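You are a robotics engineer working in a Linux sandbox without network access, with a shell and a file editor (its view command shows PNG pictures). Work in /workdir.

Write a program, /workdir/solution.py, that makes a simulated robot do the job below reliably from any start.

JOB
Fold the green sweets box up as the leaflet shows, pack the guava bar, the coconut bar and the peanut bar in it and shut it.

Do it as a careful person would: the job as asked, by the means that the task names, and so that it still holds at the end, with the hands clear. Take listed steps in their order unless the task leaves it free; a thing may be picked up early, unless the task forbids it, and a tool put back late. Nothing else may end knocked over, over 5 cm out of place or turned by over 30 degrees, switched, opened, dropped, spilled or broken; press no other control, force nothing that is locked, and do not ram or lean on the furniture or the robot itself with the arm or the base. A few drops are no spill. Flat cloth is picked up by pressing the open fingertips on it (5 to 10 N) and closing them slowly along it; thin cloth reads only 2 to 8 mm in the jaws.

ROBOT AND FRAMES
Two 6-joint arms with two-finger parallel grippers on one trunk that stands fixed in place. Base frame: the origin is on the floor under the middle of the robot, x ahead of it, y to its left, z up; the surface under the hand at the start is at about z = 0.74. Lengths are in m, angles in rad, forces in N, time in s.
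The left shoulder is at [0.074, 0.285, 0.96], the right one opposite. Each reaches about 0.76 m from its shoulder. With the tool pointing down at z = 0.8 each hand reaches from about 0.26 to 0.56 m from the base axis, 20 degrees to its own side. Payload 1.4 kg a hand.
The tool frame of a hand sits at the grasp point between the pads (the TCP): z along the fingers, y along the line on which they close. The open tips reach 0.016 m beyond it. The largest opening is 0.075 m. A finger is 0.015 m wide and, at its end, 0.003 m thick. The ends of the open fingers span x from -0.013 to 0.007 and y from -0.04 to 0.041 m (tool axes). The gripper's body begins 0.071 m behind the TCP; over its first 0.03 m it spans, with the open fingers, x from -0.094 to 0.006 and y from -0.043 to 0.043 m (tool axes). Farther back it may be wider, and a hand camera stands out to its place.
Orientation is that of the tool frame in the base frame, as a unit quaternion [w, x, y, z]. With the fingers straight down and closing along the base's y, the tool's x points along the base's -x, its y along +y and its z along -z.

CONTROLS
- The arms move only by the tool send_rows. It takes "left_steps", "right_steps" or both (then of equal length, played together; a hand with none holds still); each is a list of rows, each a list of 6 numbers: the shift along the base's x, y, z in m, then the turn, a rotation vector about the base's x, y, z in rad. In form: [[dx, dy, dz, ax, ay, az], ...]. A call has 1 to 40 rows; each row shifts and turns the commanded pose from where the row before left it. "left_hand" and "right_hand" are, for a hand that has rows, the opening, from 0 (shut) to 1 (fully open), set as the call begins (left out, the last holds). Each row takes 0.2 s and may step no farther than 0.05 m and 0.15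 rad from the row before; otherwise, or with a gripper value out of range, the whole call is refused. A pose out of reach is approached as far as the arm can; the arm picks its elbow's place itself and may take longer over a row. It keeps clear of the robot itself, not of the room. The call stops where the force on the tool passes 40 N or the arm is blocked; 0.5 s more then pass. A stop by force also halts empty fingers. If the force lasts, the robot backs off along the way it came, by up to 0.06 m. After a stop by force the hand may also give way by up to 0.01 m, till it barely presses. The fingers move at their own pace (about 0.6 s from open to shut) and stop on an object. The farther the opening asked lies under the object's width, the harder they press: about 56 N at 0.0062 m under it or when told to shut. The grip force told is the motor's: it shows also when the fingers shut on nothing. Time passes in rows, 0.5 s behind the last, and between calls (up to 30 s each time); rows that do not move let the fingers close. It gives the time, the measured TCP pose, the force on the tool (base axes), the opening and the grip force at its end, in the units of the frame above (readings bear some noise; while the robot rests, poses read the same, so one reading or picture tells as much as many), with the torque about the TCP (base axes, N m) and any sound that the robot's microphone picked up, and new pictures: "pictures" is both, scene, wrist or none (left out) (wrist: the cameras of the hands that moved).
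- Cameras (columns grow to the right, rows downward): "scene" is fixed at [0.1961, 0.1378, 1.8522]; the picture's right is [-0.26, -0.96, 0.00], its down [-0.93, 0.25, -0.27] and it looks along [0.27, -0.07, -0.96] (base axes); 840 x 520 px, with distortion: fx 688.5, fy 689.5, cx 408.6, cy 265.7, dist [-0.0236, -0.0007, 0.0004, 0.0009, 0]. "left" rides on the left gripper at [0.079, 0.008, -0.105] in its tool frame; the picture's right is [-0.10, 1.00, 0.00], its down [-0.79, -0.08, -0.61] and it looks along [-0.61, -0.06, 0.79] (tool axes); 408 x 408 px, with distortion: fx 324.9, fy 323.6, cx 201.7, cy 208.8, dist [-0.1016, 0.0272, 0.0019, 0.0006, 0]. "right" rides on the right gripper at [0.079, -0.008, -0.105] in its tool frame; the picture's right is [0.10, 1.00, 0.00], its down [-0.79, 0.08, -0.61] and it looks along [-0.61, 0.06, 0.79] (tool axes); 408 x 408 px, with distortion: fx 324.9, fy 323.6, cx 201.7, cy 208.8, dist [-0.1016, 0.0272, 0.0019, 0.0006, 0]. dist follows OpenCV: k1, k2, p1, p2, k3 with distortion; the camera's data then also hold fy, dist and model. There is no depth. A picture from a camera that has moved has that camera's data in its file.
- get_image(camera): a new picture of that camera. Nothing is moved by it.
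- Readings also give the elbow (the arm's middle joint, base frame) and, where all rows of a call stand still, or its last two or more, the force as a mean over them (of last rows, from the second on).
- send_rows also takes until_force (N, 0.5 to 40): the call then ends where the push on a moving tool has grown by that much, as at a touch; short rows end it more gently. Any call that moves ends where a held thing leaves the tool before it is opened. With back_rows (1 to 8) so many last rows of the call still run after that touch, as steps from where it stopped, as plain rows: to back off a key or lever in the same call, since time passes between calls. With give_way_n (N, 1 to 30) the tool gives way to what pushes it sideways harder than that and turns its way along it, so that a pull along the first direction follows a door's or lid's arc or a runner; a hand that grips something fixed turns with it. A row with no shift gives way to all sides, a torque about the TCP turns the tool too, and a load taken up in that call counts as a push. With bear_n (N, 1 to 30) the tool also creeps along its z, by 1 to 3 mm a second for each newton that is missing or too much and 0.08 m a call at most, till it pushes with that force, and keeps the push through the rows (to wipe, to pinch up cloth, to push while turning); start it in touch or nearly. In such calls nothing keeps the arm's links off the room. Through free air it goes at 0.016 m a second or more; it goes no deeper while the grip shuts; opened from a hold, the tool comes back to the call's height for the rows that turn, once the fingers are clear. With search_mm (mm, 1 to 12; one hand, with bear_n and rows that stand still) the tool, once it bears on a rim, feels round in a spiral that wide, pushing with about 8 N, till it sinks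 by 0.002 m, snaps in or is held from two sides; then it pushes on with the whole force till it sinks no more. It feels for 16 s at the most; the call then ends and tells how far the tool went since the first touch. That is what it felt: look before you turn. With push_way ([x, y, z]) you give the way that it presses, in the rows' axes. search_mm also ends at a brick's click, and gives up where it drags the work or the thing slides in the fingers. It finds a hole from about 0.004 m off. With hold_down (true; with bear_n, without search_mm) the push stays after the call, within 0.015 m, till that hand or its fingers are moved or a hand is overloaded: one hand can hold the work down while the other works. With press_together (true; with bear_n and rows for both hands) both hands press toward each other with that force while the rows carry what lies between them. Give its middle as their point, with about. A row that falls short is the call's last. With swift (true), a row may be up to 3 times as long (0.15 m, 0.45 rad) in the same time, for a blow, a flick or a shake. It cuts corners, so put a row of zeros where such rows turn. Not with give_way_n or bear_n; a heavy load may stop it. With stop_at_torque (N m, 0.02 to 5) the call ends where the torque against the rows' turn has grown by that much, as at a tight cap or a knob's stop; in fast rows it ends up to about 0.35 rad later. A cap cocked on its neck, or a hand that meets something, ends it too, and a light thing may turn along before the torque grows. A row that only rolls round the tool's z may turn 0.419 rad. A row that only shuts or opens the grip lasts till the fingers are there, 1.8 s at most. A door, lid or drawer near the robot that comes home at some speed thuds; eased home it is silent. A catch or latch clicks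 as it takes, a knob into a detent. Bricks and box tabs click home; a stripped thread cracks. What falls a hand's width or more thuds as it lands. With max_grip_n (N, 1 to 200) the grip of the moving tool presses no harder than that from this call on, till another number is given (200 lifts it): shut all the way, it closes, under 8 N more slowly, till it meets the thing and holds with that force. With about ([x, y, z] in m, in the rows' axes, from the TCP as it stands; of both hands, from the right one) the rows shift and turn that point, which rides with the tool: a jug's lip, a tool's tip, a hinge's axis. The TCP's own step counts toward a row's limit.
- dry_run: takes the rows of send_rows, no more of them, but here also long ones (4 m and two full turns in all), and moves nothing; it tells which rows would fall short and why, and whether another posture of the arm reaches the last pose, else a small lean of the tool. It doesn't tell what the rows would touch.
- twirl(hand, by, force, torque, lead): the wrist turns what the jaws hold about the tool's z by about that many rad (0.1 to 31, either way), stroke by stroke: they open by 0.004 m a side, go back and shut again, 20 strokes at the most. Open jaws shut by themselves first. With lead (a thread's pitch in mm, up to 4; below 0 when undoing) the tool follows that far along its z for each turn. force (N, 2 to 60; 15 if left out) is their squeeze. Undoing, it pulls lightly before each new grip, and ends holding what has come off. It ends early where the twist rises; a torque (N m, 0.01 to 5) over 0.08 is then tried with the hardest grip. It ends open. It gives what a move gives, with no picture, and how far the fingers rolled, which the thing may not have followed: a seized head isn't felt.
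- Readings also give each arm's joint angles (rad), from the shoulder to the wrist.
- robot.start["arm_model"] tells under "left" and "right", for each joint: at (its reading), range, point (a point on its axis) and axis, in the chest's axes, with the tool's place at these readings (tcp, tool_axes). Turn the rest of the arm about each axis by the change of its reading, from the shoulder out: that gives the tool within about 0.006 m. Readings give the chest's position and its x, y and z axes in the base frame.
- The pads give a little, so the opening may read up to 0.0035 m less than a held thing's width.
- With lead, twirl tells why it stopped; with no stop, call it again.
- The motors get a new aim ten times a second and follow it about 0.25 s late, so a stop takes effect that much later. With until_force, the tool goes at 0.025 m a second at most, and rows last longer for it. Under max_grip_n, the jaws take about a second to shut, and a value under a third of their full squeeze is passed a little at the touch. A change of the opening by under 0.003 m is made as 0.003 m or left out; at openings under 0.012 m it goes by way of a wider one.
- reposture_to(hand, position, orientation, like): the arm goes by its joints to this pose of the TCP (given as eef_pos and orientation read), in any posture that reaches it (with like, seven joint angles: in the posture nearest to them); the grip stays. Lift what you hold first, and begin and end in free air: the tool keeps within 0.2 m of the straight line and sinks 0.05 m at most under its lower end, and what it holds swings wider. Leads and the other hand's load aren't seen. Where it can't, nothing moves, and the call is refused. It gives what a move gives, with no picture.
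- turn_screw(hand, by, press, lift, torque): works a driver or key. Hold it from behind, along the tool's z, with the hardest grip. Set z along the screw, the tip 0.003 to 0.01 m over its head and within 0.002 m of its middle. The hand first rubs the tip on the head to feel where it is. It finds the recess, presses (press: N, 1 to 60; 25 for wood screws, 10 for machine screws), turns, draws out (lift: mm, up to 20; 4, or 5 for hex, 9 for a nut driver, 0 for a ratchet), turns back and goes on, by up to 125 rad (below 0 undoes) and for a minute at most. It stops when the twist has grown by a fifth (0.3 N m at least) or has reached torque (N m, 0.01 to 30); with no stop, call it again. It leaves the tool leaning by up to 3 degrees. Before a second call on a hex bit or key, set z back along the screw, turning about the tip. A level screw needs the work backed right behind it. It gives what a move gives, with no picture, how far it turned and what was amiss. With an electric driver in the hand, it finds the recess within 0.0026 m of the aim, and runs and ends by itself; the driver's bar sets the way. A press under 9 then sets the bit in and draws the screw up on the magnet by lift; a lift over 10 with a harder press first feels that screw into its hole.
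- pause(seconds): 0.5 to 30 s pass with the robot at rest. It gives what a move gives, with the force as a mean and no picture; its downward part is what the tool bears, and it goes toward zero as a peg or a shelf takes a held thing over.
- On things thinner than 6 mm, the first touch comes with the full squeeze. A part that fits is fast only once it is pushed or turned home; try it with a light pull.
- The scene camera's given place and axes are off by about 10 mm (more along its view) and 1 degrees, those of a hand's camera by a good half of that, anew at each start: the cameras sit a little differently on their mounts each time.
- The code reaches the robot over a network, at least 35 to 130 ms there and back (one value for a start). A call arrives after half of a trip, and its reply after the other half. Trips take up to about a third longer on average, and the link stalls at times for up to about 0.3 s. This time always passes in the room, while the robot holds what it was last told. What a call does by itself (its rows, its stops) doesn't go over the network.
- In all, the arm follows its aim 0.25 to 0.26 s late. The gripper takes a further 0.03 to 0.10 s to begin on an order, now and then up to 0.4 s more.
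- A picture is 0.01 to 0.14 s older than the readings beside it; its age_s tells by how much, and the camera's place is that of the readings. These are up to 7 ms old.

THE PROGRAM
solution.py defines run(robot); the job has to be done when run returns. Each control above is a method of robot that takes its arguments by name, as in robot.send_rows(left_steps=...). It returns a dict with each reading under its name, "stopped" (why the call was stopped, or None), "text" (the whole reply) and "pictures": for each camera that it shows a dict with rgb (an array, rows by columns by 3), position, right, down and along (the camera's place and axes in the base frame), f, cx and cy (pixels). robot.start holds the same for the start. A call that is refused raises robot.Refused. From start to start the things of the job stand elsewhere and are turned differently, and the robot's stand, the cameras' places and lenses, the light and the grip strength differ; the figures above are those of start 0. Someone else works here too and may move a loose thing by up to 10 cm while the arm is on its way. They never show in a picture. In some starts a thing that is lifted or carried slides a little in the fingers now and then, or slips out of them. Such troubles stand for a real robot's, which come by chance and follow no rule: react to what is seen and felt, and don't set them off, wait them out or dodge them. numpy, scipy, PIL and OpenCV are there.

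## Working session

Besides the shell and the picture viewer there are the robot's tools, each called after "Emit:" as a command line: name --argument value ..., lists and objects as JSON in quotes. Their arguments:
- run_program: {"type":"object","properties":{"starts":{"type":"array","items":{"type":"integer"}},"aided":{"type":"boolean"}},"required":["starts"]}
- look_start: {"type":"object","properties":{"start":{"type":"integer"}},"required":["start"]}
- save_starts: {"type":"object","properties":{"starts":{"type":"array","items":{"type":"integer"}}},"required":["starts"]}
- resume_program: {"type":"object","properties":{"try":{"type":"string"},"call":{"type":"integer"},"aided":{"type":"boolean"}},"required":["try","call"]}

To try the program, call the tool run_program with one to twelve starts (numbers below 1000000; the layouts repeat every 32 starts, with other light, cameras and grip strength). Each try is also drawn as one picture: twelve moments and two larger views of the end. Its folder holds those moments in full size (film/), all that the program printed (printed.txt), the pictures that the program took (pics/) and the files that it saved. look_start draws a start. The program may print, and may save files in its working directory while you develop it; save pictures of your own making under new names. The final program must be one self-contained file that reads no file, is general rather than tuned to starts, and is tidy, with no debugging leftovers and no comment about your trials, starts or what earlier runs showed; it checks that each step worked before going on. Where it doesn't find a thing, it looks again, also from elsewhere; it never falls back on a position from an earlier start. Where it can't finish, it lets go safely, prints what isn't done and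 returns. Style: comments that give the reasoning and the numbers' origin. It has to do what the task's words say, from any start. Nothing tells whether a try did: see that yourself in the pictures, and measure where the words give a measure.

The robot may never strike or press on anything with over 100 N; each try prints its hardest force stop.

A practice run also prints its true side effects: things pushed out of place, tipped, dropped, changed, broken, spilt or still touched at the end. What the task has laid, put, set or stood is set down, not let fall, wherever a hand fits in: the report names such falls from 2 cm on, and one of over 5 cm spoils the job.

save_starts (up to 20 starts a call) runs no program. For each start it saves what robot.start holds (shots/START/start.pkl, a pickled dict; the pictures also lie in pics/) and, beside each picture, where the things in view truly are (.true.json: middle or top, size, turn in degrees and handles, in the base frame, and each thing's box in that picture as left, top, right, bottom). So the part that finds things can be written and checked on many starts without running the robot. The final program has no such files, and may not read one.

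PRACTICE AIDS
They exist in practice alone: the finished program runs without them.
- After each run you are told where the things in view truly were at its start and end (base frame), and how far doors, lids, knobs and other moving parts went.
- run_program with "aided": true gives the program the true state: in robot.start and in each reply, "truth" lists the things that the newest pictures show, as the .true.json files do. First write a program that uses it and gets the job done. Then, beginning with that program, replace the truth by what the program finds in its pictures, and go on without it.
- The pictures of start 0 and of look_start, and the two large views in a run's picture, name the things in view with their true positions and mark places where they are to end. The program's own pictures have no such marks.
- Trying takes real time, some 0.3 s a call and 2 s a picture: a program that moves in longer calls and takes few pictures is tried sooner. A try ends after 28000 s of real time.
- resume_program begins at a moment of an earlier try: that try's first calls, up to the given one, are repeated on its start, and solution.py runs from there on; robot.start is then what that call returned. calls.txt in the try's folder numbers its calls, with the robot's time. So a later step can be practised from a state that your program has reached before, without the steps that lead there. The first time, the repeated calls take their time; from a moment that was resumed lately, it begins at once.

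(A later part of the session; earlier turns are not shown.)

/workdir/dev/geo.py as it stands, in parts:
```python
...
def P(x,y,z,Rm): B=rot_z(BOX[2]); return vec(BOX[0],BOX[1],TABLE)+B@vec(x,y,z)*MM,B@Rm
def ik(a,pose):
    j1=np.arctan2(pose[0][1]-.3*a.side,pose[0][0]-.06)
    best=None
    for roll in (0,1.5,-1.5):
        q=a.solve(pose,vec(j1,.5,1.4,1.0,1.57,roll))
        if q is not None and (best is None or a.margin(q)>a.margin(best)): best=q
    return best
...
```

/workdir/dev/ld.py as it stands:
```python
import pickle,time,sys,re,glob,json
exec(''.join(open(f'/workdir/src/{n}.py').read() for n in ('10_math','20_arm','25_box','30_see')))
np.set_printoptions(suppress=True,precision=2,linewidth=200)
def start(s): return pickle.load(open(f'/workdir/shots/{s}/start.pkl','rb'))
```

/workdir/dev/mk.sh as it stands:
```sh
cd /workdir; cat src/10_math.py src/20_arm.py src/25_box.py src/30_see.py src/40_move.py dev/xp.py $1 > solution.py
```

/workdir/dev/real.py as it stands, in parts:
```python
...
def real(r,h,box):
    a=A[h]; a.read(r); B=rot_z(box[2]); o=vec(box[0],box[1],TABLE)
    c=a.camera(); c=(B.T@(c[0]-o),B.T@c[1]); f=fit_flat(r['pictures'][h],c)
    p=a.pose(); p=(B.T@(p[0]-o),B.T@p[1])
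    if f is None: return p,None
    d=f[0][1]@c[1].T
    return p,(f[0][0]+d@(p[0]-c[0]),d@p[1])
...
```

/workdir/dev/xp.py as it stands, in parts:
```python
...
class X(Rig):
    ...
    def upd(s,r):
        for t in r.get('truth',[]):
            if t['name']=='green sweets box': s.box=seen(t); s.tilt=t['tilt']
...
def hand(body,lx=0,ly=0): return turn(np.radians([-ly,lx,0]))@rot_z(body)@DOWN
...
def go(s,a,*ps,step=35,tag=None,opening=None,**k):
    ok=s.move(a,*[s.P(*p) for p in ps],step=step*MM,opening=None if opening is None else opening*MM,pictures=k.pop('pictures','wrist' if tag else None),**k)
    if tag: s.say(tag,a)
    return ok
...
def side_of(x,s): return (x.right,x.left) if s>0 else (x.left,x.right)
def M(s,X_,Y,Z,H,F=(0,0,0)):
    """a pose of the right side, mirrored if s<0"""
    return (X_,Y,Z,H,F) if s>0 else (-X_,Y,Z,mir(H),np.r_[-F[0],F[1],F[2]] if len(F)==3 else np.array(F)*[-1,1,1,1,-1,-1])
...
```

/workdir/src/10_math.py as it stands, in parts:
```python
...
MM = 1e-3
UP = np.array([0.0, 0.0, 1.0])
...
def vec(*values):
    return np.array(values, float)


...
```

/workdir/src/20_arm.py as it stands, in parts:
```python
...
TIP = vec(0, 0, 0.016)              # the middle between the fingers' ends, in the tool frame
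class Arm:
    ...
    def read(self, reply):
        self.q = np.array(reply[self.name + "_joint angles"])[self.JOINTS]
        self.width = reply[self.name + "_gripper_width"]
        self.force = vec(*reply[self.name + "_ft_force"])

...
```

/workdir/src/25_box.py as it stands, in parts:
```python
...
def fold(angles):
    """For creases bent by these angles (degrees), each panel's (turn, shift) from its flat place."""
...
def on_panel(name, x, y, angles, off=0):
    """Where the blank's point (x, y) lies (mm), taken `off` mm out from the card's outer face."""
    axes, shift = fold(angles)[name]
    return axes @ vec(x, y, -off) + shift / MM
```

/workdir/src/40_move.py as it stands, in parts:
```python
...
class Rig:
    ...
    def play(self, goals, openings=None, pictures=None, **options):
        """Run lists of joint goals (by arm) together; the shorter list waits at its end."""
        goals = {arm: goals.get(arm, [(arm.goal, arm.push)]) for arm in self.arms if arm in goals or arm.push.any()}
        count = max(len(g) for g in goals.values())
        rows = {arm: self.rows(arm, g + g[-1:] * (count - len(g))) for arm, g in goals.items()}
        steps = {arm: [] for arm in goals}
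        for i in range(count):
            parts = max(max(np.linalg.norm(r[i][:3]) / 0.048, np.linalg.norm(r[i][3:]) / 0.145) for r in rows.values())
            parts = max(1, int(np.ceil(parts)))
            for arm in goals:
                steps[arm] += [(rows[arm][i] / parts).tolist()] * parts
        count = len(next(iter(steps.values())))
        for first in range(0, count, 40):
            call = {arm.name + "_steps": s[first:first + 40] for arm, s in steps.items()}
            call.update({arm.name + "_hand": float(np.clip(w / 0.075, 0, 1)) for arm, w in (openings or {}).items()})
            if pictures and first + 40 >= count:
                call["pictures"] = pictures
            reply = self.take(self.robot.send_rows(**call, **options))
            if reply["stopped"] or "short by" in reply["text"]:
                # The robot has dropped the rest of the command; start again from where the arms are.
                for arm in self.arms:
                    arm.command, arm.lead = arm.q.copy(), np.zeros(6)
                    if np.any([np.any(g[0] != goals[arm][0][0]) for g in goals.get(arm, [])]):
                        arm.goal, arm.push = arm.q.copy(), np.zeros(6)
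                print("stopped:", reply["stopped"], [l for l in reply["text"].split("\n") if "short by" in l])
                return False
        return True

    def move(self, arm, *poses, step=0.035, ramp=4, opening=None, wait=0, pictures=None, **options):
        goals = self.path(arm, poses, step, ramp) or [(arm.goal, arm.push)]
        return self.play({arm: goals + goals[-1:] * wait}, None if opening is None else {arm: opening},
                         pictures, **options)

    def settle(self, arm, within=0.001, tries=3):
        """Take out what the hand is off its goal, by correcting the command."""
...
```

```bash
cd /workdir; cat runs/032_start15/out.txt
```

```text
(182, -60, '90,0,0', ('3', "the arm would meet the robot's body", '0.098'))
(182, -60, '90,0,-15', ('3', "the arm would meet the robot's body", '0.124'))
(182, -60, '90,0,-28', ('3', "the arm would meet the robot's body", '0.088'))
(182, -60, '90,45,-10', ('3', "the arm would meet the robot's body", '0.011'))
(182, -60, '90,45,-25', ('3', "the arm would meet the robot's body", '0.076'))
(182, -60, '60,0,-25', ('3', "the arm would meet the robot's body", '0.095'))
(182, -60, '180,0,-30', ('3', "the arm would meet the robot's body", '0.12'))
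(182, -60, '180,0,-50', ('3', "the arm would meet the robot's body", '0.224'))
(182, 0, '90,0,0', ('3', "the arm would meet the robot's body", '0.03'))
(182, 0, '90,0,-15', ('3', "the arm would meet the robot's body", '0.13'))
(182, 0, '90,0,-28', ('3', "the arm would meet the robot's body", '0.15'))
(182, 0, '90,45,-10', ('3', "the arm would meet the robot's body", '0.118'))
(182, 0, '90,45,-25', ('3', "the arm would meet the robot's body", '0.138'))
(182, 0, '60,0,-25', ('3', "the arm would meet the robot's body", '0.141'))
(182, 0, '180,0,-30', ('3', "the arm would meet the robot's body", '0.094'))
(182, 0, '180,0,-50', ('3', "the arm would meet the robot's body", '0.167'))
(182, 60, '90,0,0', 'every row is in reach')
(182, 60, '90,0,-15', ('3', "the arm would meet the robot's body", '0.033'))
(182, 60, '90,0,-28', ('3', "the arm would meet the robot's body", '0.085'))
(182, 60, '90,45,-10', ('3', "the arm would meet the robot's body", '0.083'))
(182, 60, '90,45,-25', ('3', "the arm would meet the robot's body", '0.142'))
(182, 60, '60,0,-25', ('3', "the arm would meet the robot's body", '0.062'))
(182, 60, '180,0,-30', ('3', "the arm would meet the robot's body", '0.091'))
(182, 60, '180,0,-50', ('3', "the arm would meet the robot's body", '0.108'))
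(60, -60, '90,0,0', ('3', "the arm would meet the robot's body", '0.098'))
(60, -60, '90,0,-15', ('3', "the arm would meet the robot's body", '0.124'))
(60, -60, '90,0,-28', ('3', "the arm would meet the robot's body", '0.088'))
(60, -60, '90,45,-10', ('3', "the arm would meet the robot's body", '0.055'))
(60, -60, '90,45,-25', ('3', "the arm would meet the robot's body", '0.118'))
(60, -60, '60,0,-25', ('3', "the arm would meet the robot's body", '0.095'))
(60, -60, '180,0,-30', ('3', "the arm would meet the robot's body", '0.12'))
(60, -60, '180,0,-50', ('3', "the arm would meet the robot's body", '0.204'))
(60, 0, '90,0,0', 'every row is in reach')
(60, 0, '90,0,-15', ('3', "the arm would meet the robot's body", '0.13'))
(60, 0, '90,0,-28', ('3', "the arm would meet the robot's body", '0.15'))
(60, 0, '90,45,-10', ('3', "the arm would meet the robot's body", '0.118'))
(60, 0, '90,45,-25', ('3', "the arm would meet the robot's body", '0.138'))
(60, 0, '60,0,-25', ('3', "the arm would meet the robot's body", '0.141'))
(60, 0, '180,0,-30', ('3', "the arm would meet the robot's body", '0.094'))
(60, 0, '180,0,-50', ('3', "the arm would meet the robot's body", '0.169'))
(60, 60, '90,0,0', 'every row is in reach')
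(60, 60, '90,0,-15', ('3', "the arm would meet the robot's body", '0.017'))
(60, 60, '90,0,-28', ('3', "the arm would meet the robot's body", '0.034'))
(60, 60, '90,45,-10', ('3', "the arm would meet the robot's body", '0.083'))
(60, 60, '90,45,-25', ('3', "the arm would meet the robot's body", '0.142'))
(60, 60, '60,0,-25', ('3', "the arm would meet the robot's body", '0.062'))
(60, 60, '180,0,-30', ('3', "the arm would meet the robot's body", '0.091'))
(60, 60, '180,0,-50', ('3', "the arm would meet the robot's body", '0.108'))
```

```bash
cd /workdir; cat > dev/g3.py <<'EOF'
exec(open('/workdir/dev/geo.py').read())
for line in open('runs/032_start15/out.txt'):
    y,z,name,r=eval(line)
    if isinstance(r,str) or y!=182: continue
    BOX=[.47-.3+float(r[2]),-.035,-90]
    p,Rm=P(y,0,z,hand(*eval(name))); t=p-Rm@TIP
    q=ik(R,(p,Rm))
    s=''
    if q is not None:
        _,_,PP,_=R.real(q); s='j4 %s j5 %s'%((PP[3]*1000).round()[[0,2]],(PP[4]*1000).round()[[0,2]])
    f=lambda v:((t+Rm@vec(*v)*MM)*1000).round()[[0,2]]
    print(z,name.ljust(10),'tip',(p*1000).round()[[0,2]],'cam',f((85,-8,-115)),'motor',f((-44,0,-150)),'body',f((-44,0,-80)),s)
EOF
python3 dev/g3.py
```

```text
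-60 90,0,0     tip [268. 680.] cam [183. 811.] motor [312. 846.] body [312. 776.] j4 [312. 936.] j5 [350. 862.]
-60 90,0,-15   tip [294. 680.] cam [178. 785.] motor [294. 852.] body [312. 784.] j4 [272. 939.] j5 [325. 877.]
-60 90,0,-28   tip [258. 680.] cam [121. 756.] motor [219. 847.] body [252. 785.] j4 [184. 929.] j5 [243. 878.]
-60 90,45,-10  tip [181. 680.] cam [ 77. 752.] motor [198. 802.] body [209. 753.] j4 [205. 887.] j5 [233. 808.]
-60 90,45,-25  tip [246. 680.] cam [120. 724.] motor [223. 800.] body [250. 757.] j4 [199. 882.] j5 [253. 820.]
-60 60,0,-25   tip [265. 680.] cam [139. 766.] motor [229. 847.] body [259. 783.] j4 [195. 929.] j5 [256. 877.]
-60 180,0,-30  tip [290. 680.] cam [231. 797.] motor [207. 824.] body [242. 763.] j4 [178. 906.] j5 [226. 853.]
-60 180,0,-50  tip [394. 680.] cam [299. 770.] motor [267. 787.] body [320. 742.] j4 [211. 850.] j5 [278. 825.]
0 90,0,0     tip [200. 740.] cam [115. 871.] motor [244. 906.] body [244. 836.] j4 [244. 996.] j5 [280. 922.]
0 90,0,-15   tip [300. 740.] cam [184. 845.] motor [300. 912.] body [318. 844.] j4 [278. 999.] j5 [331. 937.]
0 90,0,-28   tip [320. 740.] cam [183. 816.] motor [281. 907.] body [314. 845.] j4 [243. 988.] j5 [306. 939.]
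0 90,45,-10  tip [288. 740.] cam [184. 812.] motor [305. 862.] body [316. 813.] j4 [301. 947.] j5 [342. 874.]
0 90,45,-25  tip [308. 740.] cam [182. 784.] motor [285. 860.] body [312. 817.] j4 [255. 940.] j5 [315. 883.]
0 60,0,-25   tip [311. 740.] cam [185. 826.] motor [275. 907.] body [305. 843.] j4 [239. 989.] j5 [303. 937.]
0 180,0,-30  tip [264. 740.] cam [205. 857.] motor [181. 884.] body [216. 823.] j4 [155. 967.] j5 [197. 912.]
0 180,0,-50  tip [337. 740.] cam [242. 830.] motor [210. 847.] body [263. 802.] j4 [162. 913.] j5 [219. 883.]
60 90,0,-15   tip [203. 800.] cam [ 87. 905.] motor [203. 972.] body [221. 904.] j4 [ 184. 1060.] j5 [231. 996.]
60 90,0,-28   tip [255. 800.] cam [118. 876.] motor [216. 967.] body [249. 905.] j4 [ 181. 1049.] j5 [240. 998.]
60 90,45,-10  tip [253. 800.] cam [149. 872.] motor [270. 922.] body [281. 873.] j4 [ 269. 1007.] j5 [306. 933.]
60 90,45,-25  tip [312. 800.] cam [186. 844.] motor [289. 920.] body [316. 877.] j4 [ 258. 1000.] j5 [319. 944.]
60 60,0,-25   tip [232. 800.] cam [106. 886.] motor [196. 967.] body [226. 903.] j4 [ 163. 1050.] j5 [222. 997.]
60 180,0,-30  tip [261. 800.] cam [202. 917.] motor [178. 944.] body [213. 883.] j4 [ 153. 1027.] j5 [194. 972.]
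60 180,0,-50  tip [278. 800.] cam [183. 890.] motor [151. 907.] body [204. 862.] j4 [118. 980.] j5 [156. 938.]
```

```bash
cd /workdir; python3 - <<'EOF'
s=open('src/40_move.py').read()
s=s.replace("""                    arm.command, arm.lead = arm.q.copy(), np.zeros(6)
                    if np.any([np.any(g[0] != goals[arm][0][0]) for g in goals.get(arm, [])]):
                        arm.goal, arm.push = arm.q.copy(), np.zeros(6)
""","""                    arm.command, arm.goal = arm.q.copy(), arm.q.copy()
                    arm.lead, arm.bias, arm.push = np.zeros(6), np.zeros(6), np.zeros(6)
""")
open('src/40_move.py','w').write(s)
EOF
cat >> dev/xp.py <<'EOF'
HP=hand(180,45,-4)
def grab(x,s):
    a=side_of(x,s)[0]
    x.go(a,M(s,150,-62,130,HP),M(s,90,-62,92,HP),opening=45); x.go(a,M(s,40,-61,42,HP),step=15); x.settle(a)
    x.go(a,M(s,40,-59.5,42,HP),opening=0,wait=3,tag='pinch'); x.upd(x.reply)
def carry(x,s,to,z=46):
    a=side_of(x,s)[0]; b0=x.box.copy(); d=vec(*to)-b0; ps=[]
    for t in np.linspace(0,1,4):
        x.box=b0+d*t; ps.append(x.P(*M(s,40,-59.5,z,HP)))
    x.move(a,*ps,step=.015)
def side_lift(x,s):
    a,o=side_of(x,s); Y=-8
    def at(O,t,i,lx,ly,d=20,f=1.2,dz=0):
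        A={('outer',1):O,('top',1):t,('inner',1):i}; g=np.radians(max(0,106-lx-O-t-i))
        return M(s,*(on_panel(('inner',1),214.6-d*np.cos(g),Y,A,2+d*np.sin(g))+UP*dz),hand(90,lx,ly),fold(A)['inner',1][0]@UP*f)
    x.go(a,M(s,255,Y,60,hand(90,45,-10)),M(s,235,Y,8,hand(90,48,-10)),opening=0)
    x.go(o,M(-s,40,-59.5,42+24,HP),step=10,tag='lifted')
    x.go(a,M(s,200,Y,4,hand(90,48,-10)),step=7,tag='under')
    x.go(o,M(-s,40,-59.5,42,HP),M(-s,40,-59.5,42,HP,(0,0,-12)),step=8,tag='down')
    x.go(a,at(12,2,5,48,-10),at(25,4,10,48,-12),step=8,tag='25')
    x.go(a,at(40,5,14,48,-15),at(60,5,16,42,-20),at(80,5,18,35,-23),at(90,5,22,28,-24),step=14,tag='up')
    x.go(a,at(90,15,40,15,-24,f=3),at(90,20,60,0,-24,f=3),step=10,tag='over')
EOF
cat > dev/e13.py <<'EOF'
RESUME=('029_start15',88)
def exp(x):
    L,R=x.left,x.right; s=1
    x.go(R,(260,-40,150,hand(90,30,-10)))
    grab(x,-1); carry(x,-1,(.42,-.02,-90))
    side_lift(x,1)
    H=hand(90,0,-24)
    def rl(i,f=3,r=43):
        A={('outer',1):90,('top',1):22,('inner',1):i}; p=on_panel(('inner',1),152.9+r,-8,A,0); w=max(87-p[0],12)
        return (87-w/2,p[1],p[2],H,(0,0,-f)),w
    p,w=rl(62); x.go(R,p,opening=w,step=9,tag=f'open w{w:.0f}')
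    for i,f in ((80,3),(100,3),(115,2),(130,1),(145,0)):
        p,w=rl(i,f); x.go(R,p,opening=w,step=8,tag=f'roll{i} w{w:.0f}')
    x.go(R,(80,-8,26,H),opening=0,wait=4,tag='squeeze',pictures='both'); print(R.width)
    x.go(R,(80,-8,26,H,(0,0,-15)),wait=2,tag='down'); print(R.width)
    x.go(R,(80,-8,26,H),wait=1); x.go(R,(80,-8,26,H),opening=25,wait=3,tag='let')
    x.go(R,(80,-36,90,H),step=12,tag='out')
EOF
sh dev/mk.sh dev/e13.py
```

```text
(no output)
```

Emit:
resume_program --try "029_start15" --call 88 --aided true

```text
start 15: the program ran to its end; ended at 237 s after 24 calls; force stops 0; side effects: db box front is still touched; db box right inner is still touched; picture: runs/033_start15/film.png
truly, at the start (base frame, m): green sweets box middle [0.458, -0.019, 0.741], turned -160.0 degrees; guava bar middle [0.429, 0.255, 0.748], turned -56.0 degrees; green sweets box inside top [0.459, -0.022, 0.743], turned -160.0 degrees; coconut bar middle [0.465, -0.351, 0.748], turned -177.0 degrees; peanut bar middle [0.536, 0.236, 0.748], turned -78.0 degrees; green sweets box right inner wall middle [0.285, -0.083, 0.741], turned to -0.0 degrees (shut 90.0, open 0.0); green sweets box right wall top middle [0.317, -0.071, 0.741], turned to -0.0 degrees (shut 90.0, open 0.0); green sweets box right outer wall middle [0.35, -0.059, 0.741], turned to -0.0 degrees (shut 90.0, open 0.0); green sweets box right back ear middle [0.39, -0.136, 0.741], turned to 0.0 degrees (shut 90.0, open 0.0); green sweets box right lid wing middle [0.429, -0.216, 0.741], turned to 0.0 degrees (shut 90.0, open 0.0); green sweets box right front ear middle [0.329, 0.026, 0.741], turned to -0.0 degrees (shut 90.0, open 0.0); green sweets box back wall middle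 [0.489, -0.101, 0.741], turned to -0.0 degrees (shut 90.0, open 0.0); green sweets box lid middle [0.519, -0.182, 0.741], turned to -0.0 degrees (shut 90.0, open 0.0); green sweets box front wall middle [0.427, 0.064, 0.741], turned to 0.0 degrees (shut 90.0, open 0.0); green sweets box tuck flap middle [0.547, -0.26, 0.741], turned to -0.0 degrees (shut 90.0, open 0.0); green sweets box left back ear middle [0.586, -0.063, 0.741], turned to 0.0 degrees (shut 90.0, open 0.0)
truly, at the end (base frame, m): green sweets box middle [0.417, -0.016, 0.742], turned -89.0 degrees; guava bar middle [0.429, 0.255, 0.748], turned -56.0 degrees; green sweets box inside top [0.421, -0.016, 0.743], turned -89.0 degrees; coconut bar middle [0.465, -0.351, 0.748], turned -177.0 degrees; peanut bar middle [0.536, 0.236, 0.748], turned -78.0 degrees; green sweets box right inner wall middle [0.419, -0.091, 0.826], turned to 28.9 degrees (shut 90.0, open 0.0); green sweets box front wall middle [0.358, -0.018, 0.773], turned to 85.3 degrees (shut 90.0, open 0.0); green sweets box left front ear middle [0.35, 0.086, 0.771], turned to -14.1 degrees (shut 90.0, open 0.0); green sweets box right wall top middle [0.42, -0.117, 0.805], turned to 43.7 degrees (shut 90.0, open 0.0); green sweets box right front ear middle [0.385, -0.094, 0.774], turned to 95.9 degrees (shut 90.0, open 0.0); green sweets box right outer wall middle [0.42, -0.109, 0.772], turned to 72.1 degrees (shut 90.0, open 0.0); green sweets box left outer wall middle [0.415, 0.099, 0.742], turned to 0.1 degrees (shut 90.0, open 0.0); green sweets box right back ear middle [0.462, -0.096, 0.778], turned to 88.1 degrees (shut 90.0, open 0.0); green sweets box left wall top middle [0.414, 0.134, 0.742], turned to 1.0 degrees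 (shut 90.0, open 0.0); green sweets box back wall middle [0.484, -0.015, 0.772], turned to 70.5 degrees (shut 90.0, open 0.0); green sweets box left back ear middle [0.485, 0.09, 0.769], turned to -8.3 degrees (shut 90.0, open 0.0)
truly, parts that move: green sweets box right inner wall turns from 90 (shut) to 0 (open) degrees: -0 at the start, -0 to 42.6 on the way, 28.9 at the end; green sweets box right wall top turns from 90 (shut) to 0 (open) degrees: -0 at the start, -0 to 63.5 on the way, 43.7 at the end; green sweets box right outer wall turns from 90 (shut) to 0 (open) degrees: -0 at the start, -0 to 93.8 on the way, 72.1 at the end; green sweets box right back ear turns from 90 (shut) to 0 (open) degrees: 0 at the start, 0 to 109.5 on the way, 88.1 at the end; green sweets box right lid wing turns from 90 (shut) to 0 (open) degrees: 0 at the start, 0 to 0.5 on the way, 0.5 at the end; green sweets box right front ear turns from 90 (shut) to 0 (open) degrees: -0 at the start, -0 to 148.4 on the way, 95.9 at the end; green sweets box back wall turns from 90 (shut) to 0 (open) degrees: -0 at the start, -0 to 70.9 on the way, 70.5 at the end; green sweets box lid turns from 90 (shut) to 0 (open) degrees: -0 at the start, -1.9 to -0 on the way, -1.9 at the end
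93 pinch -40,-59,42 g -40,-60,42 F -1,-1,1 B68 F86 L-2 LBE-8 LFE-14 RBE88 RFE96 BOX -2 2 1 y1 t0
96 lifted -41,-59,65 g -40,-60,66 F 1,1,-2 B69 F75 LBE-8 LFE-14 RFE96 BOX -2 -1 12 y1 t12
97 under 204,-8,3 g 200,-8,4 F 2,1,-1 B69 F76 LBE-8 LFE-14 RBE88 RFE96 BOX -5 -1 12 y1 t11
98 down -46,-62,40 g -40,-60,42 F -0,-2,16 B69 F87 LBE-8 LFE-14 RBE88 RFE96 RI2 RO4 RT2 BOX -6 -1 1 y1 t0
99 25 185,-8,52 g 186,-8,51 F 2,2,-2 B69 F87 LBE-8 LFE-14 RBE88 RFE96 RI8 RO20 RT10 BOX -6 -1 1 y1 t0
100 up 68,-9,112 g 67,-8,110 F 2,-2,0 B69 F87 LFE-14 RBE91 RFE96 RI7 RO91 RT8 BOX -6 -1 1 y1 t0
101 over 39,-8,81 g 40,-8,81 F 1,-2,2 B69 F86 L-2 LFE-14 RBE100 RFE96 RI14 RO91 RT60 BOX -6 -1 1 y1 t0
102 open w49 57,-7,76 g 63,-8,77 F -3,3,2 B69 F86 L-2 LFE-14 RBE95 RFE96 RI22 RO88 RT64 BOX -6 -1 1 y1 t0
103 roll80 w49 58,-7,69 g 63,-8,63 F -1,-0,10 B69 F86 L-2 LFE-14 RBE94 RFE96 RI33 RO88 RT61 BOX -6 -1 -0 y1 t0
104 roll100 w44 58,-7,68 g 65,-8,49 F -1,-4,17 B69 F86 L-2 LFE-14 RBE97 RFE96 RI33 RO89 RT60 BOX -6 -1 -0 y1 t0
105 roll115 w37 60,-7,68 g 69,-8,40 F -1,-6,21 B70 F86 L-2 LFE-14 RBE101 RFE98 RI33 RO91 RT60 BOX -6 -1 -0 y1 t0
106 roll130 w28 63,-6,68 g 73,-8,33 F -0,-8,25 B70 F86 L-2 LFE-14 RBE101 RFE102 RI36 RO91 RT59 BOX -6 -1 -0 y1 t0
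107 roll145 w17 68,-7,67 g 78,-8,29 F 1,-8,26 B70 F86 L-2 LFE-14 RBE101 RFE111 RI43 RO91 RT56 BOX -6 -1 -0 y1 t0
108 squeeze 68,5,70 g 80,-8,26 F 2,-7,25 B70 F85 LFE-14 RBE106 RFE126 RI29 RO92 RT60 BOX -8 6 -0 y3 t0
0.0
109 down 70,0,63 g 80,-8,26 F 3,-8,37 B70 F85 LFE-14 RBE109 RFE148 RI28 RO94 RT60 BOX -8 7 -0 y3 t0
0.0
111 let 58,6,71 g 80,-8,26 F 1,-8,22 B71 F85 LFE-14 RBE108 RFE119 RI22 RO92 RT63 BOX -8 7 -0 y3 t0
112 out 80,-30,93 g 80,-36,90 F -1,2,-0 B70 F85 LBE-8 LFE-14 RBE88 RFE96 RI29 RO72 RT44 BOX -8 6 1 y2 t0
```

```bash
cd /workdir; ls runs/033_start15/pics; cat dev/mont.py; python3 dev/mont.py 4 400 $(ls runs/033_start15/pics/*right.png | head -12)
```

```text
120_left.json
120_left.png
120_right.json
120_right.png
120_scene.json
120_scene.png
125_left.json
125_left.png
129_left.json
129_left.png
130_right.json
130_right.png
131_left.json
131_left.png
132_left.json
132_left.png
132_right.json
132_right.png
133_left.json
133_left.png
133_right.json
133_right.png
134_left.json
134_left.png
134_right.json
134_right.png
136_left.json
136_left.png
136_right.json
136_right.png
137_left.json
137_left.png
137_right.json
137_right.png
138_left.json
138_left.png
138_right.json
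138_right.png
139_left.json
139_left.png
139_right.json
139_right.png
140_left.json
140_left.png
140_right.json
140_right.png
141_left.json
141_left.png
141_right.json
141_right.png
142_left.json
142_left.png
142_right.json
142_right.png
142_scene.json
142_scene.png
143_left.json
143_left.png
143_right.json
143_right.png
145_left.json
145_left.png
145_right.json
145_right.png
146_left.json
146_left.png
146_right.json
146_right.png
import sys,cv2,numpy as np,os
def mont(files,out,cols=4,w=408):
    ims=[]
    for f in files:
        im=cv2.imread(f); s=w/im.shape[1]; im=cv2.resize(im,None,fx=s,fy=s,interpolation=cv2.INTER_AREA if s<1 else cv2.INTER_CUBIC)
        cv2.putText(im,os.path.basename(f)[:-4],(4,14),0,.45,(0,0,255),1); ims.append(im)
    rows=[]
    for i in range(0,len(ims),cols):
        r=ims[i:i+cols]; h=max(a.shape[0] for a in r)
        r=[cv2.copyMakeBorder(a,0,h-a.shape[0],0,w-a.shape[1],0) for a in r]+[np.zeros((h,w,3),np.uint8)]*(cols-len(r))
        rows.append(np.hstack(r))
    cv2.imwrite(out,np.vstack(rows))
if __name__=='__main__': mont(sys.argv[3:],'/workdir/v/m.png',int(sys.argv[1]),int(sys.argv[2]))
```

View /workdir/v/m.png

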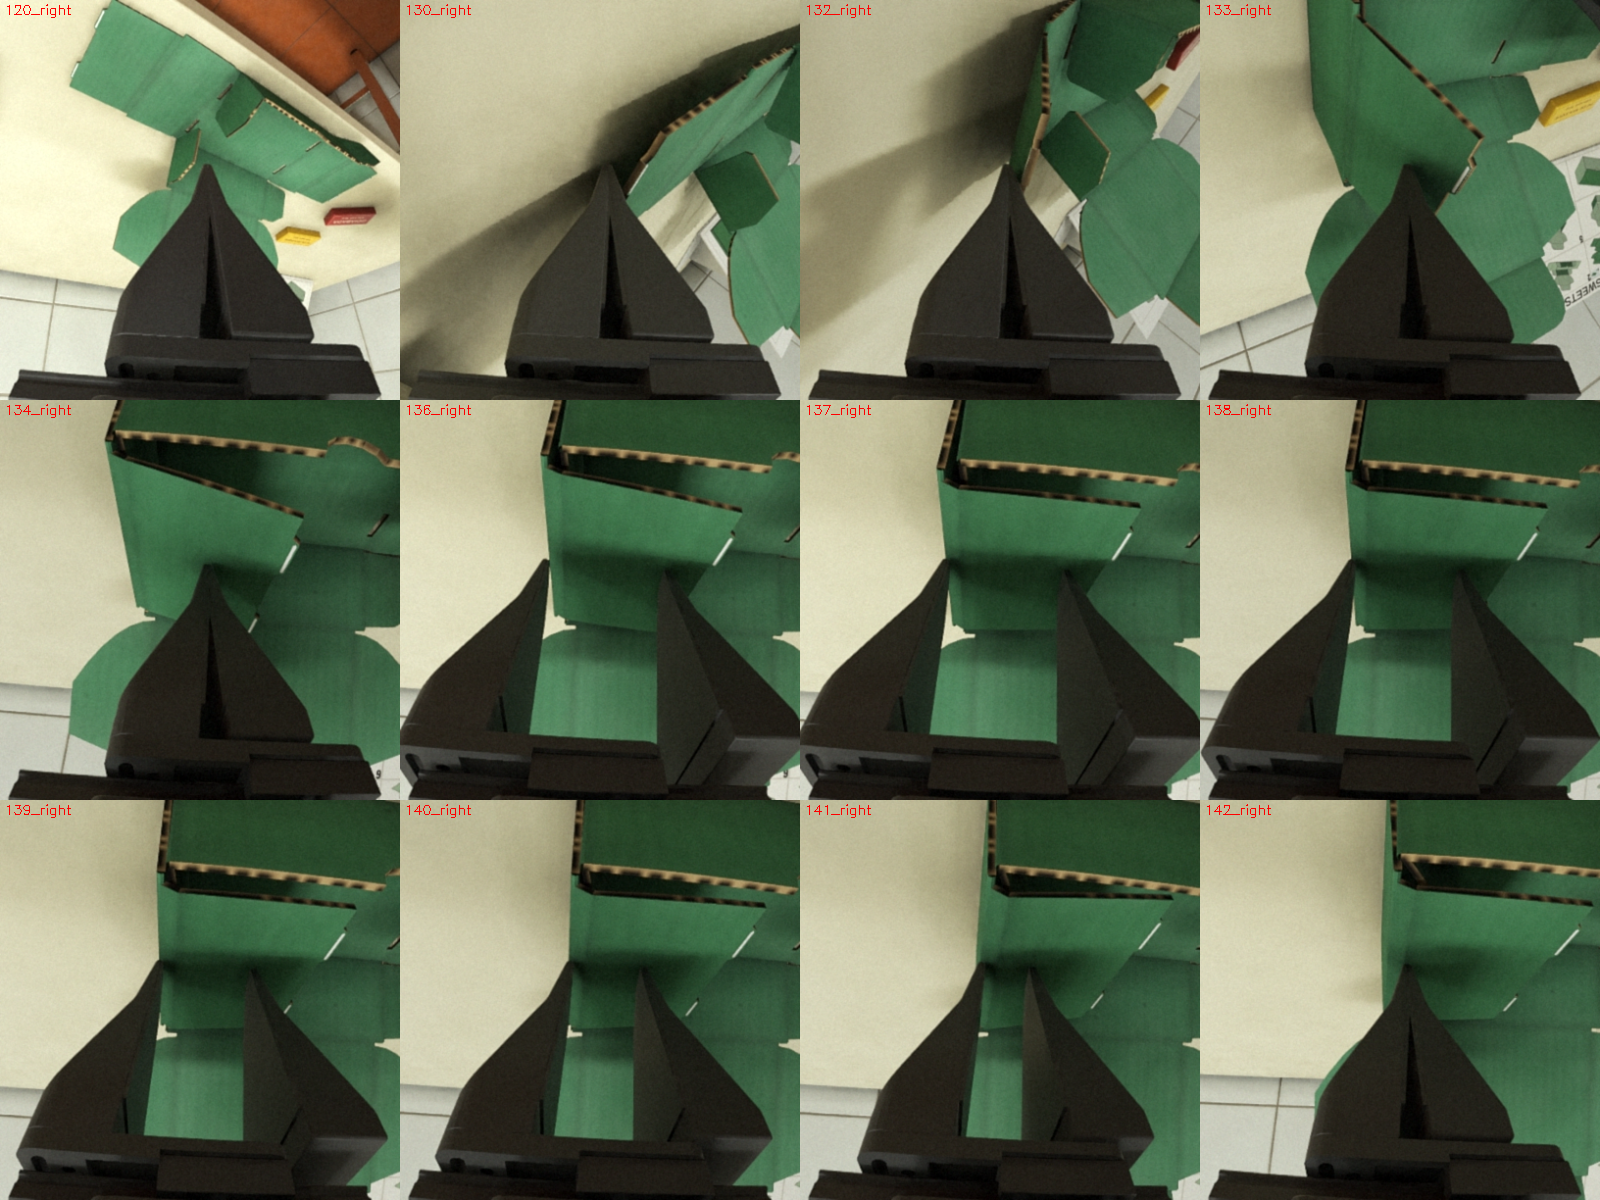

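```bash
cd /workdir; cat > dev/e14.py <<'EOF'
RESUME=('033_start15',101)
def exp(x):
    L,R=x.left,x.right; s=1
    H=hand(90,0,-24)
    def rl(t,i,xo,f=3,r=43):
        A={('outer',1):90,('top',1):t,('inner',1):i}; p=on_panel(('inner',1),152.9+r,-8,A,0); w=max(xo-p[0],12)
        return (xo-w/2,p[1],p[2],H,fold(A)['inner',1][0]@UP*f*[0,0,1]),w
    p,w=rl(60,20,100); x.go(R,p,opening=w,step=9,wait=1,tag=f'open w{w:.0f}')
    for t,i,xo in ((62,40,100),(64,58,98),(66,72,95),(70,82,91)):
        p,w=rl(t,i,xo); x.go(R,p,opening=w,step=8,tag=f'roll{t+i} w{w:.0f}')
    x.go(R,(80,-8,24,H),opening=0,wait=4,tag='squeeze',pictures='both'); print(R.width)
    x.go(R,(80,-8,24,H,(0,0,-15)),wait=2,tag='down'); print(R.width)
    x.go(R,(80,-8,24,H),wait=1); x.go(R,(80,-8,24,H),opening=25,wait=3,tag='let')
    x.go(R,(80,-36,90,H),step=12,tag='out')
EOF
sh dev/mk.sh dev/e14.py
```

```text
(no output)
```

Emit:
resume_program --try "033_start15" --call 101 --aided true

```text
start 15: the program ran to its end; ended at 236 s after 10 calls; force stops 0; side effects: db box front is still touched; db box right side is still touched; db box right inner is still touched; picture: runs/034_start15/film.png
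truly, at the start (base frame, m): green sweets box middle [0.458, -0.019, 0.741], turned -160.0 degrees; guava bar middle [0.429, 0.255, 0.748], turned -56.0 degrees; green sweets box inside top [0.459, -0.022, 0.743], turned -160.0 degrees; coconut bar middle [0.465, -0.351, 0.748], turned -177.0 degrees; peanut bar middle [0.536, 0.236, 0.748], turned -78.0 degrees; green sweets box right inner wall middle [0.285, -0.083, 0.741], turned to -0.0 degrees (shut 90.0, open 0.0); green sweets box right wall top middle [0.317, -0.071, 0.741], turned to -0.0 degrees (shut 90.0, open 0.0); green sweets box right outer wall middle [0.35, -0.059, 0.741], turned to -0.0 degrees (shut 90.0, open 0.0); green sweets box right back ear middle [0.39, -0.136, 0.741], turned to 0.0 degrees (shut 90.0, open 0.0); green sweets box right lid wing middle [0.429, -0.216, 0.741], turned to 0.0 degrees (shut 90.0, open 0.0); green sweets box right front ear middle [0.329, 0.026, 0.741], turned to -0.0 degrees (shut 90.0, open 0.0); green sweets box back wall middle [0.489, -0.101, 0.741], turned to -0.0 degrees (shut 90.0, open 0.0); green sweets box lid middle [0.519, -0.182, 0.741], turned to -0.0 degrees (shut 90.0, open 0.0); green sweets box front wall middle [0.427, 0.064, 0.741], turned to 0.0 degrees (shut 90.0, open 0.0); green sweets box tuck flap middle [0.547, -0.26, 0.741], turned to -0.0 degrees (shut 90.0, open 0.0); green sweets box left back ear middle [0.586, -0.063, 0.741], turned to 0.0 degrees (shut 90.0, open 0.0)
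truly, at the end (base frame, m): green sweets box middle [0.396, -0.042, 0.763], turned -95.0 degrees; guava bar middle [0.429, 0.255, 0.748], turned -56.0 degrees; green sweets box inside top [0.4, -0.042, 0.765], turned -95.0 degrees; coconut bar middle [0.465, -0.351, 0.748], turned -177.0 degrees; peanut bar middle [0.536, 0.236, 0.748], turned -78.0 degrees; green sweets box right wall top middle [0.385, -0.111, 0.842], turned to 30.0 degrees (shut 90.0, open 0.0); green sweets box right inner wall middle [0.388, -0.093, 0.819], turned to 109.4 degrees (shut 90.0, open 0.0); green sweets box right outer wall middle [0.387, -0.119, 0.809], turned to 89.3 degrees (shut 90.0, open 0.0); green sweets box right front ear middle [0.357, -0.111, 0.803], turned to 95.2 degrees (shut 90.0, open 0.0); green sweets box front wall middle [0.338, -0.033, 0.789], turned to 91.6 degrees (shut 90.0, open 0.0); green sweets box left front ear middle [0.343, 0.07, 0.77], turned to -9.0 degrees (shut 90.0, open 0.0); green sweets box right back ear middle [0.43, -0.117, 0.817], turned to 89.2 degrees (shut 90.0, open 0.0); green sweets box left outer wall middle [0.405, 0.071, 0.748], turned to 7.3 degrees (shut 90.0, open 0.0); green sweets box back wall middle [0.461, -0.041, 0.799], turned to 70.3 degrees (shut 90.0, open 0.0); green sweets box right lid wing middle [0.477, -0.122, 0.897], turned to 0.5 degrees (shut 90.0, open 0.0); green sweets box left back ear middle [0.472, 0.061, 0.778], turned to -8.3 degrees (shut 90.0, open 0.0)
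truly, parts that move: green sweets box right inner wall turns from 90 (shut) to 0 (open) degrees: -0 at the start, -0 to 113.1 on the way, 109.4 at the end; green sweets box right wall top turns from 90 (shut) to 0 (open) degrees: -0 at the start, -0 to 62.1 on the way, 30 at the end; green sweets box right outer wall turns from 90 (shut) to 0 (open) degrees: -0 at the start, -0 to 90.6 on the way, 89.3 at the end; green sweets box right back ear turns from 90 (shut) to 0 (open) degrees: 0 at the start, 0 to 101.5 on the way, 89.2 at the end; green sweets box right lid wing turns from 90 (shut) to 0 (open) degrees: 0 at the start, 0 to 0.5 on the way, 0.5 at the end; green sweets box right front ear turns from 90 (shut) to 0 (open) degrees: -0 at the start, -0 to 96.1 on the way, 95.2 at the end; green sweets box back wall turns from 90 (shut) to 0 (open) degrees: -0 at the start, -0 to 70.3 on the way, 70.3 at the end; green sweets box lid turns from 90 (shut) to 0 (open) degrees: -0 at the start, -1.9 to -0 on the way, -1.9 at the end
102 open w65 64,-7,76 g 68,-8,77 F -1,2,0 B70 F87 L-2 LFE-14 RBE102 RFE96 RI22 RO90 RT62 
103 roll102 w65 65,-8,61 g 68,-8,60 F -1,1,4 B69 F87 L-2 LFE-14 RBE100 RFE96 RI46 RO91 RT55 
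104 roll122 w58 67,-8,47 g 69,-8,46 F 0,1,3 B69 F86 L-2 LFE-14 RBE96 RFE96 RI79 RO91 RT43 
105 roll138 w48 65,-7,40 g 71,-8,36 F -1,0,4 B69 F86 L-2 LFE-14 RBE89 RFE96 RI88 RO88 RT41 
106 roll152 w36 68,-6,39 g 73,-8,30 F -0,-2,12 B69 F86 LBE-8 LFE-14 RBE89 RFE96 RI102 RO89 RT34 
107 squeeze 71,-6,39 g 80,-8,24 F 1,-3,13 B69 F86 LFE-14 RBE89 RFE95 RI113 RO90 RT30 
0.0289
108 down 74,-8,36 g 80,-8,24 F 1,-3,26 B70 F86 LFE-14 RBE89 RFE95 RI113 RO90 RT30 
0.0287
110 let 72,-6,39 g 80,-8,24 F 2,-3,13 B70 F86 LFE-14 RBE89 RFE95 RI112 RO90 RT32 
111 out 85,-31,76 g 80,-36,90 F -0,6,-10 B70 F92 LFE-9 LO7 RBE89 RFE95 RI109 RO89 RT30 BOX 24 -14 22 y-5 t11
```

```bash
cd /workdir; ls runs/034_start15/pics | grep png; python3 dev/mont.py 4 400 $(ls runs/034_start15/pics/*right.png | tail -n +2| head -8)
```

```text
136_left.png
136_right.png
137_left.png
137_right.png
138_left.png
138_right.png
139_left.png
139_right.png
140_left.png
140_right.png
141_left.png
141_right.png
142_left.png
142_right.png
142_scene.png
143_left.png
143_right.png
145_left.png
145_right.png
146_left.png
146_right.png
```

View /workdir/v/m.png

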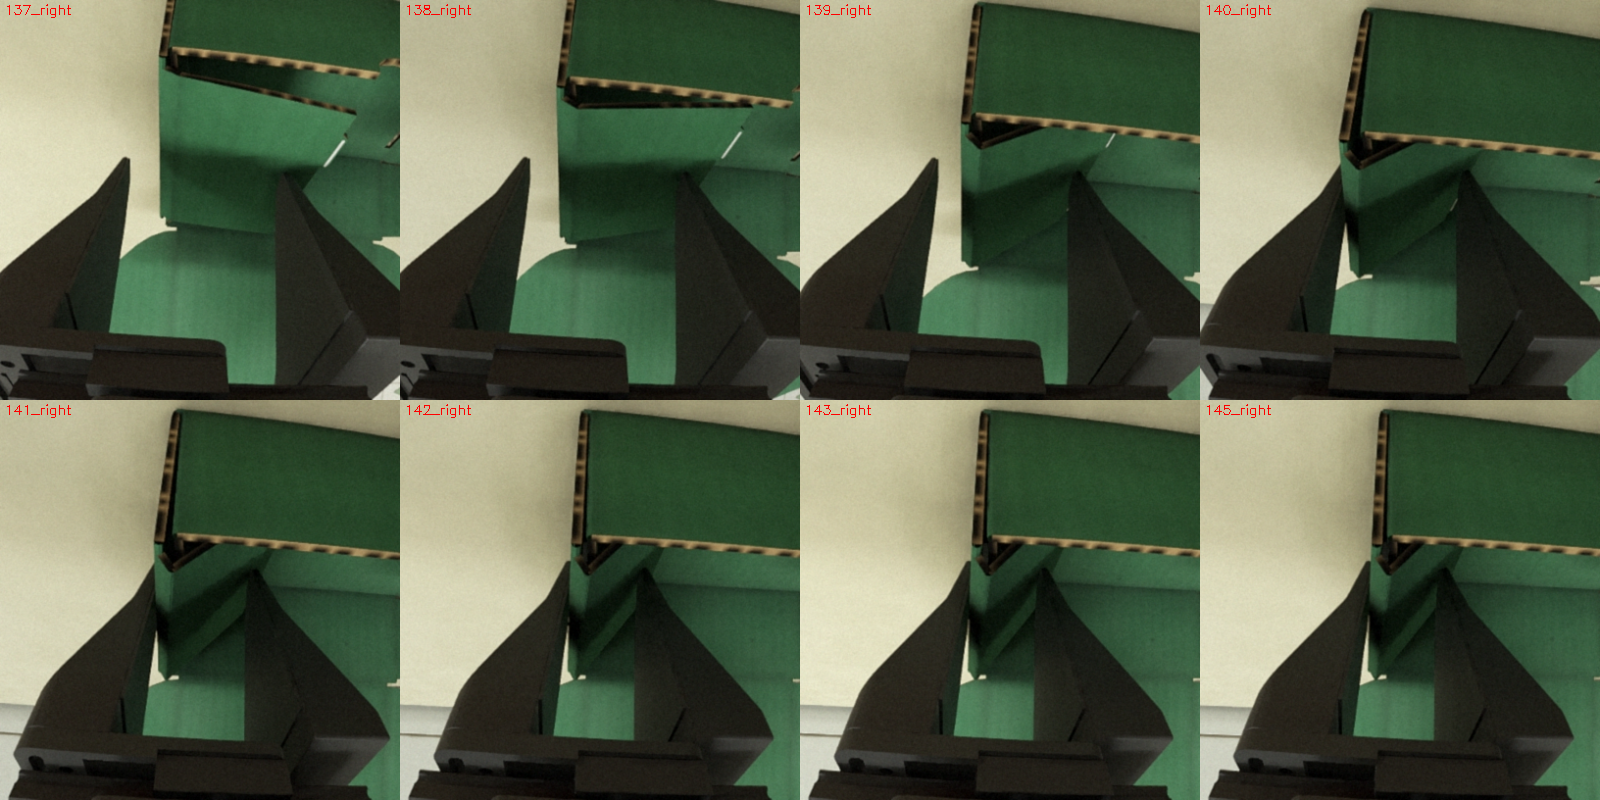

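```bash
cd /workdir; cat > dev/ts.py <<'EOF'
import pickle,sys
SHORT={'front wall':'F','back wall':'B','lid':'L','tuck flap':'T','right outer wall':'RO','right wall top':'RT','right inner wall':'RI','left outer wall':'LO','left wall top':'LT','left inner wall':'LI','right front ear':'RFE','left front ear':'LFE','right back ear':'RBE','left back ear':'LBE','right lid wing':'RW','left lid wing':'LW'}
log=pickle.load(open(f'/workdir/runs/{sys.argv[1]}/log.pkl','rb')); keys=sys.argv[3:]
for i,r in enumerate(log):
    A={SHORT[t['name'][17:]]:t['now'] for t in r.get('truth',[]) if 'now' in t}
    if A and i+1>=int(sys.argv[2]): print(i+1,round(r['t']),*[f'{k}{A[k]:.1f}' for k in keys if k in A],end=' | ')
EOF
python3 dev/ts.py 029_start15 36 F B L RFE RBE; cat runs/029_start15/printed.txt
```

```text
36 78 F82.1 B0.1 L-0.0 RFE0.2 RBE0.1 | 37 81 F143.7 B0.1 L-0.0 RFE-17.9 RBE0.1 | 38 84 F146.6 B0.0 L-0.0 RFE-23.0 RBE0.1 | 39 86 F147.2 B0.0 L-0.0 RFE-24.8 RBE0.1 | 40 87 F147.3 B0.0 L-0.0 RFE-25.3 RBE0.1 | 41 89 F147.5 B0.0 L-0.0 RFE-25.9 | 42 93 F147.8 B18.1 L12.2 RFE-27.0 | 43 94 F148.0 B44.0 L13.4 RFE-27.6 RBE0.1 | 44 96 F148.2 B76.5 L11.2 RFE-27.8 RBE0.1 | 45 100 F148.5 B96.2 L2.0 RFE-27.8 RBE0.1 | 46 101 F148.5 B135.6 L2.0 RFE-27.8 RBE-0.8 | 47 102 F148.6 B135.8 L1.4 RFE-28.0 RBE-1.4 | 48 109 F148.8 B146.4 L-15.3 RFE-29.3 RBE-23.1 | 49 111 F148.9 B83.8 L-1.8 RFE-29.7 RBE-8.5 | 50 114 F149.0 B83.8 L-1.8 RFE-29.9 RBE-8.5 | 51 117 F89.0 B82.0 L-1.8 RFE-14.2 | 52 119 F89.0 B82.0 L-1.8 RFE-14.2 RBE-8.5 | 53 121 F89.0 B82.0 L-1.8 RFE-14.2 RBE-8.5 | 54 122 F89.0 B82.0 L-1.8 RFE-14.2 RBE-8.5 | 55 122 F89.0 B82.0 L-1.8 RFE-14.2 RBE-8.5 | 56 123 F89.0 B82.0 L-1.8 RFE-14.2 RBE-8.5 | 57 125 F89.6 B81.6 L-1.8 RFE-14.2 RBE-8.5 | 58 126 F89.7 B81.6 L-1.8 RFE-14.2 RBE-8.5 | 59 130 F88.2 B80.6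 L-1.8 RFE-14.2 RBE-8.5 | 60 132 F88.2 B79.6 L-1.7 RFE-14.2 RBE-8.5 | 61 133 F88.2 B79.6 L-1.7 RFE-14.2 RBE-8.5 | 62 136 F88.2 RBE-8.5 | 63 140 F88.2 B79.6 L-1.7 RFE-14.2 RBE-8.5 | 64 141 F88.2 B79.6 L-1.7 RFE-14.2 RBE-8.5 | 65 142 F88.2 B79.6 L-1.7 RFE-14.2 RBE-8.5 | 66 143 F88.2 B79.6 L-1.7 RFE-14.2 RBE-8.5 | 67 144 F88.2 B79.6 L-1.7 RFE-14.2 RBE-8.5 | 68 145 F89.5 B79.3 L-1.7 RFE-14.2 RBE-8.5 | 69 147 F88.8 B78.8 L-1.7 RFE-14.2 RBE-8.5 | 70 149 F88.8 B78.5 L-1.7 RFE-14.1 RBE-8.5 | 71 150 F88.8 B78.5 L-1.7 RFE-14.1 RBE-8.5 | 72 153 RFE-14.1 | 73 154 RFE-14.1 | 74 156 F88.8 B78.5 L-1.7 RFE-14.1 | 75 158 F88.8 B78.5 L-1.7 RFE-14.1 | 76 163 F88.8 RFE-14.1 | 77 166 F92.5 RFE83.2 RBE-8.4 | 78 172 F73.0 B78.5 RFE168.9 RBE-8.4 | 79 174 RFE95.9 RBE-8.4 | 80 175 RFE95.9 | 81 179 B78.5 RBE-5.6 | 82 182 B81.6 RFE95.9 RBE98.8 | 83 187 B67.5 L-1.7 RFE95.9 RBE155.9 | 84 190 RFE95.9 RBE88.1 | 85 191 F73.0 RBE88.1 | 86 193 RBE88.1 | 87 197 RFE95.9 RBE88.1 | 88 198 RFE95.9 RBE88.1 | 48 press 3,5,36 g -0,13,31 F 2,7,13 B146 F149 L-15 LBE-23 LFE-29 RBE-23 RFE-29 T18 
49 rel 2,77,47 g -0,78,49 F -1,-1,1 B84 F149 L-2 LBE-8 LFE-30 RBE-8 RFE-30 
51 Lrel 30,-110,80 g 30,-110,80 F 1,1,-0 B82 F89 L-2 LFE-14 RFE-14 T18 BOX 5 14 -0 y4 t0
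57 pinch 30,-58,38 g 30,-57,40 F -1,1,0 B82 F90 L-2 LFE-14 RBE-8 RFE-14 
61 carried 30,-55,114 g 30,-57,110 F -1,-0,-1 B80 F88 L-2 LFE-14 RBE-8 RFE-14 T18 BOX -4 0 -0 y0 t0
[ 391.4  -31.7 -111.7]
68 pinchR 41,-58,41 g 40,-57,42 F 0,-1,0 B79 F90 L-2 LFE-14 RBE-8 RFE-14 
73 C LBE-8 LFE-14 RFE-14 BOX -1 -3 -0 y0 t0
[387.4 -33.8 -89.7]
77 front ear 90 88,-29,29 g 86,-19,27 F 2,-1,-0 F92 LBE-8 LFE-14 RBE-8 RFE83 RO-2 BOX 1 1 1 y0 t1
78 front ear top 46,-49,26 g 47,-37,26 F 0,2,-1 B78 F73 LBE-8 LFE-14 RBE-8 RFE169 
79 front ear rel 137,-14,31 g 137,-16,27 F -0,-2,-0 LBE-8 LFE-14 RBE-8 RFE96 
82 back ear 90 80,17,31 g 86,19,27 F 1,2,-2 B82 LBE-8 LFE-14 RBE99 RFE96 
83 back ear top 41,49,36 g 47,37,26 F 2,-3,1 B68 L-2 LBE-8 LFE-14 RBE156 RFE96 
84 back ear rel 136,15,29 g 137,16,27 F -2,-2,1 LBE-8 LFE-14 RBE88 RFE96 
88 ears LFE-14 RBE88 RFE96 
```

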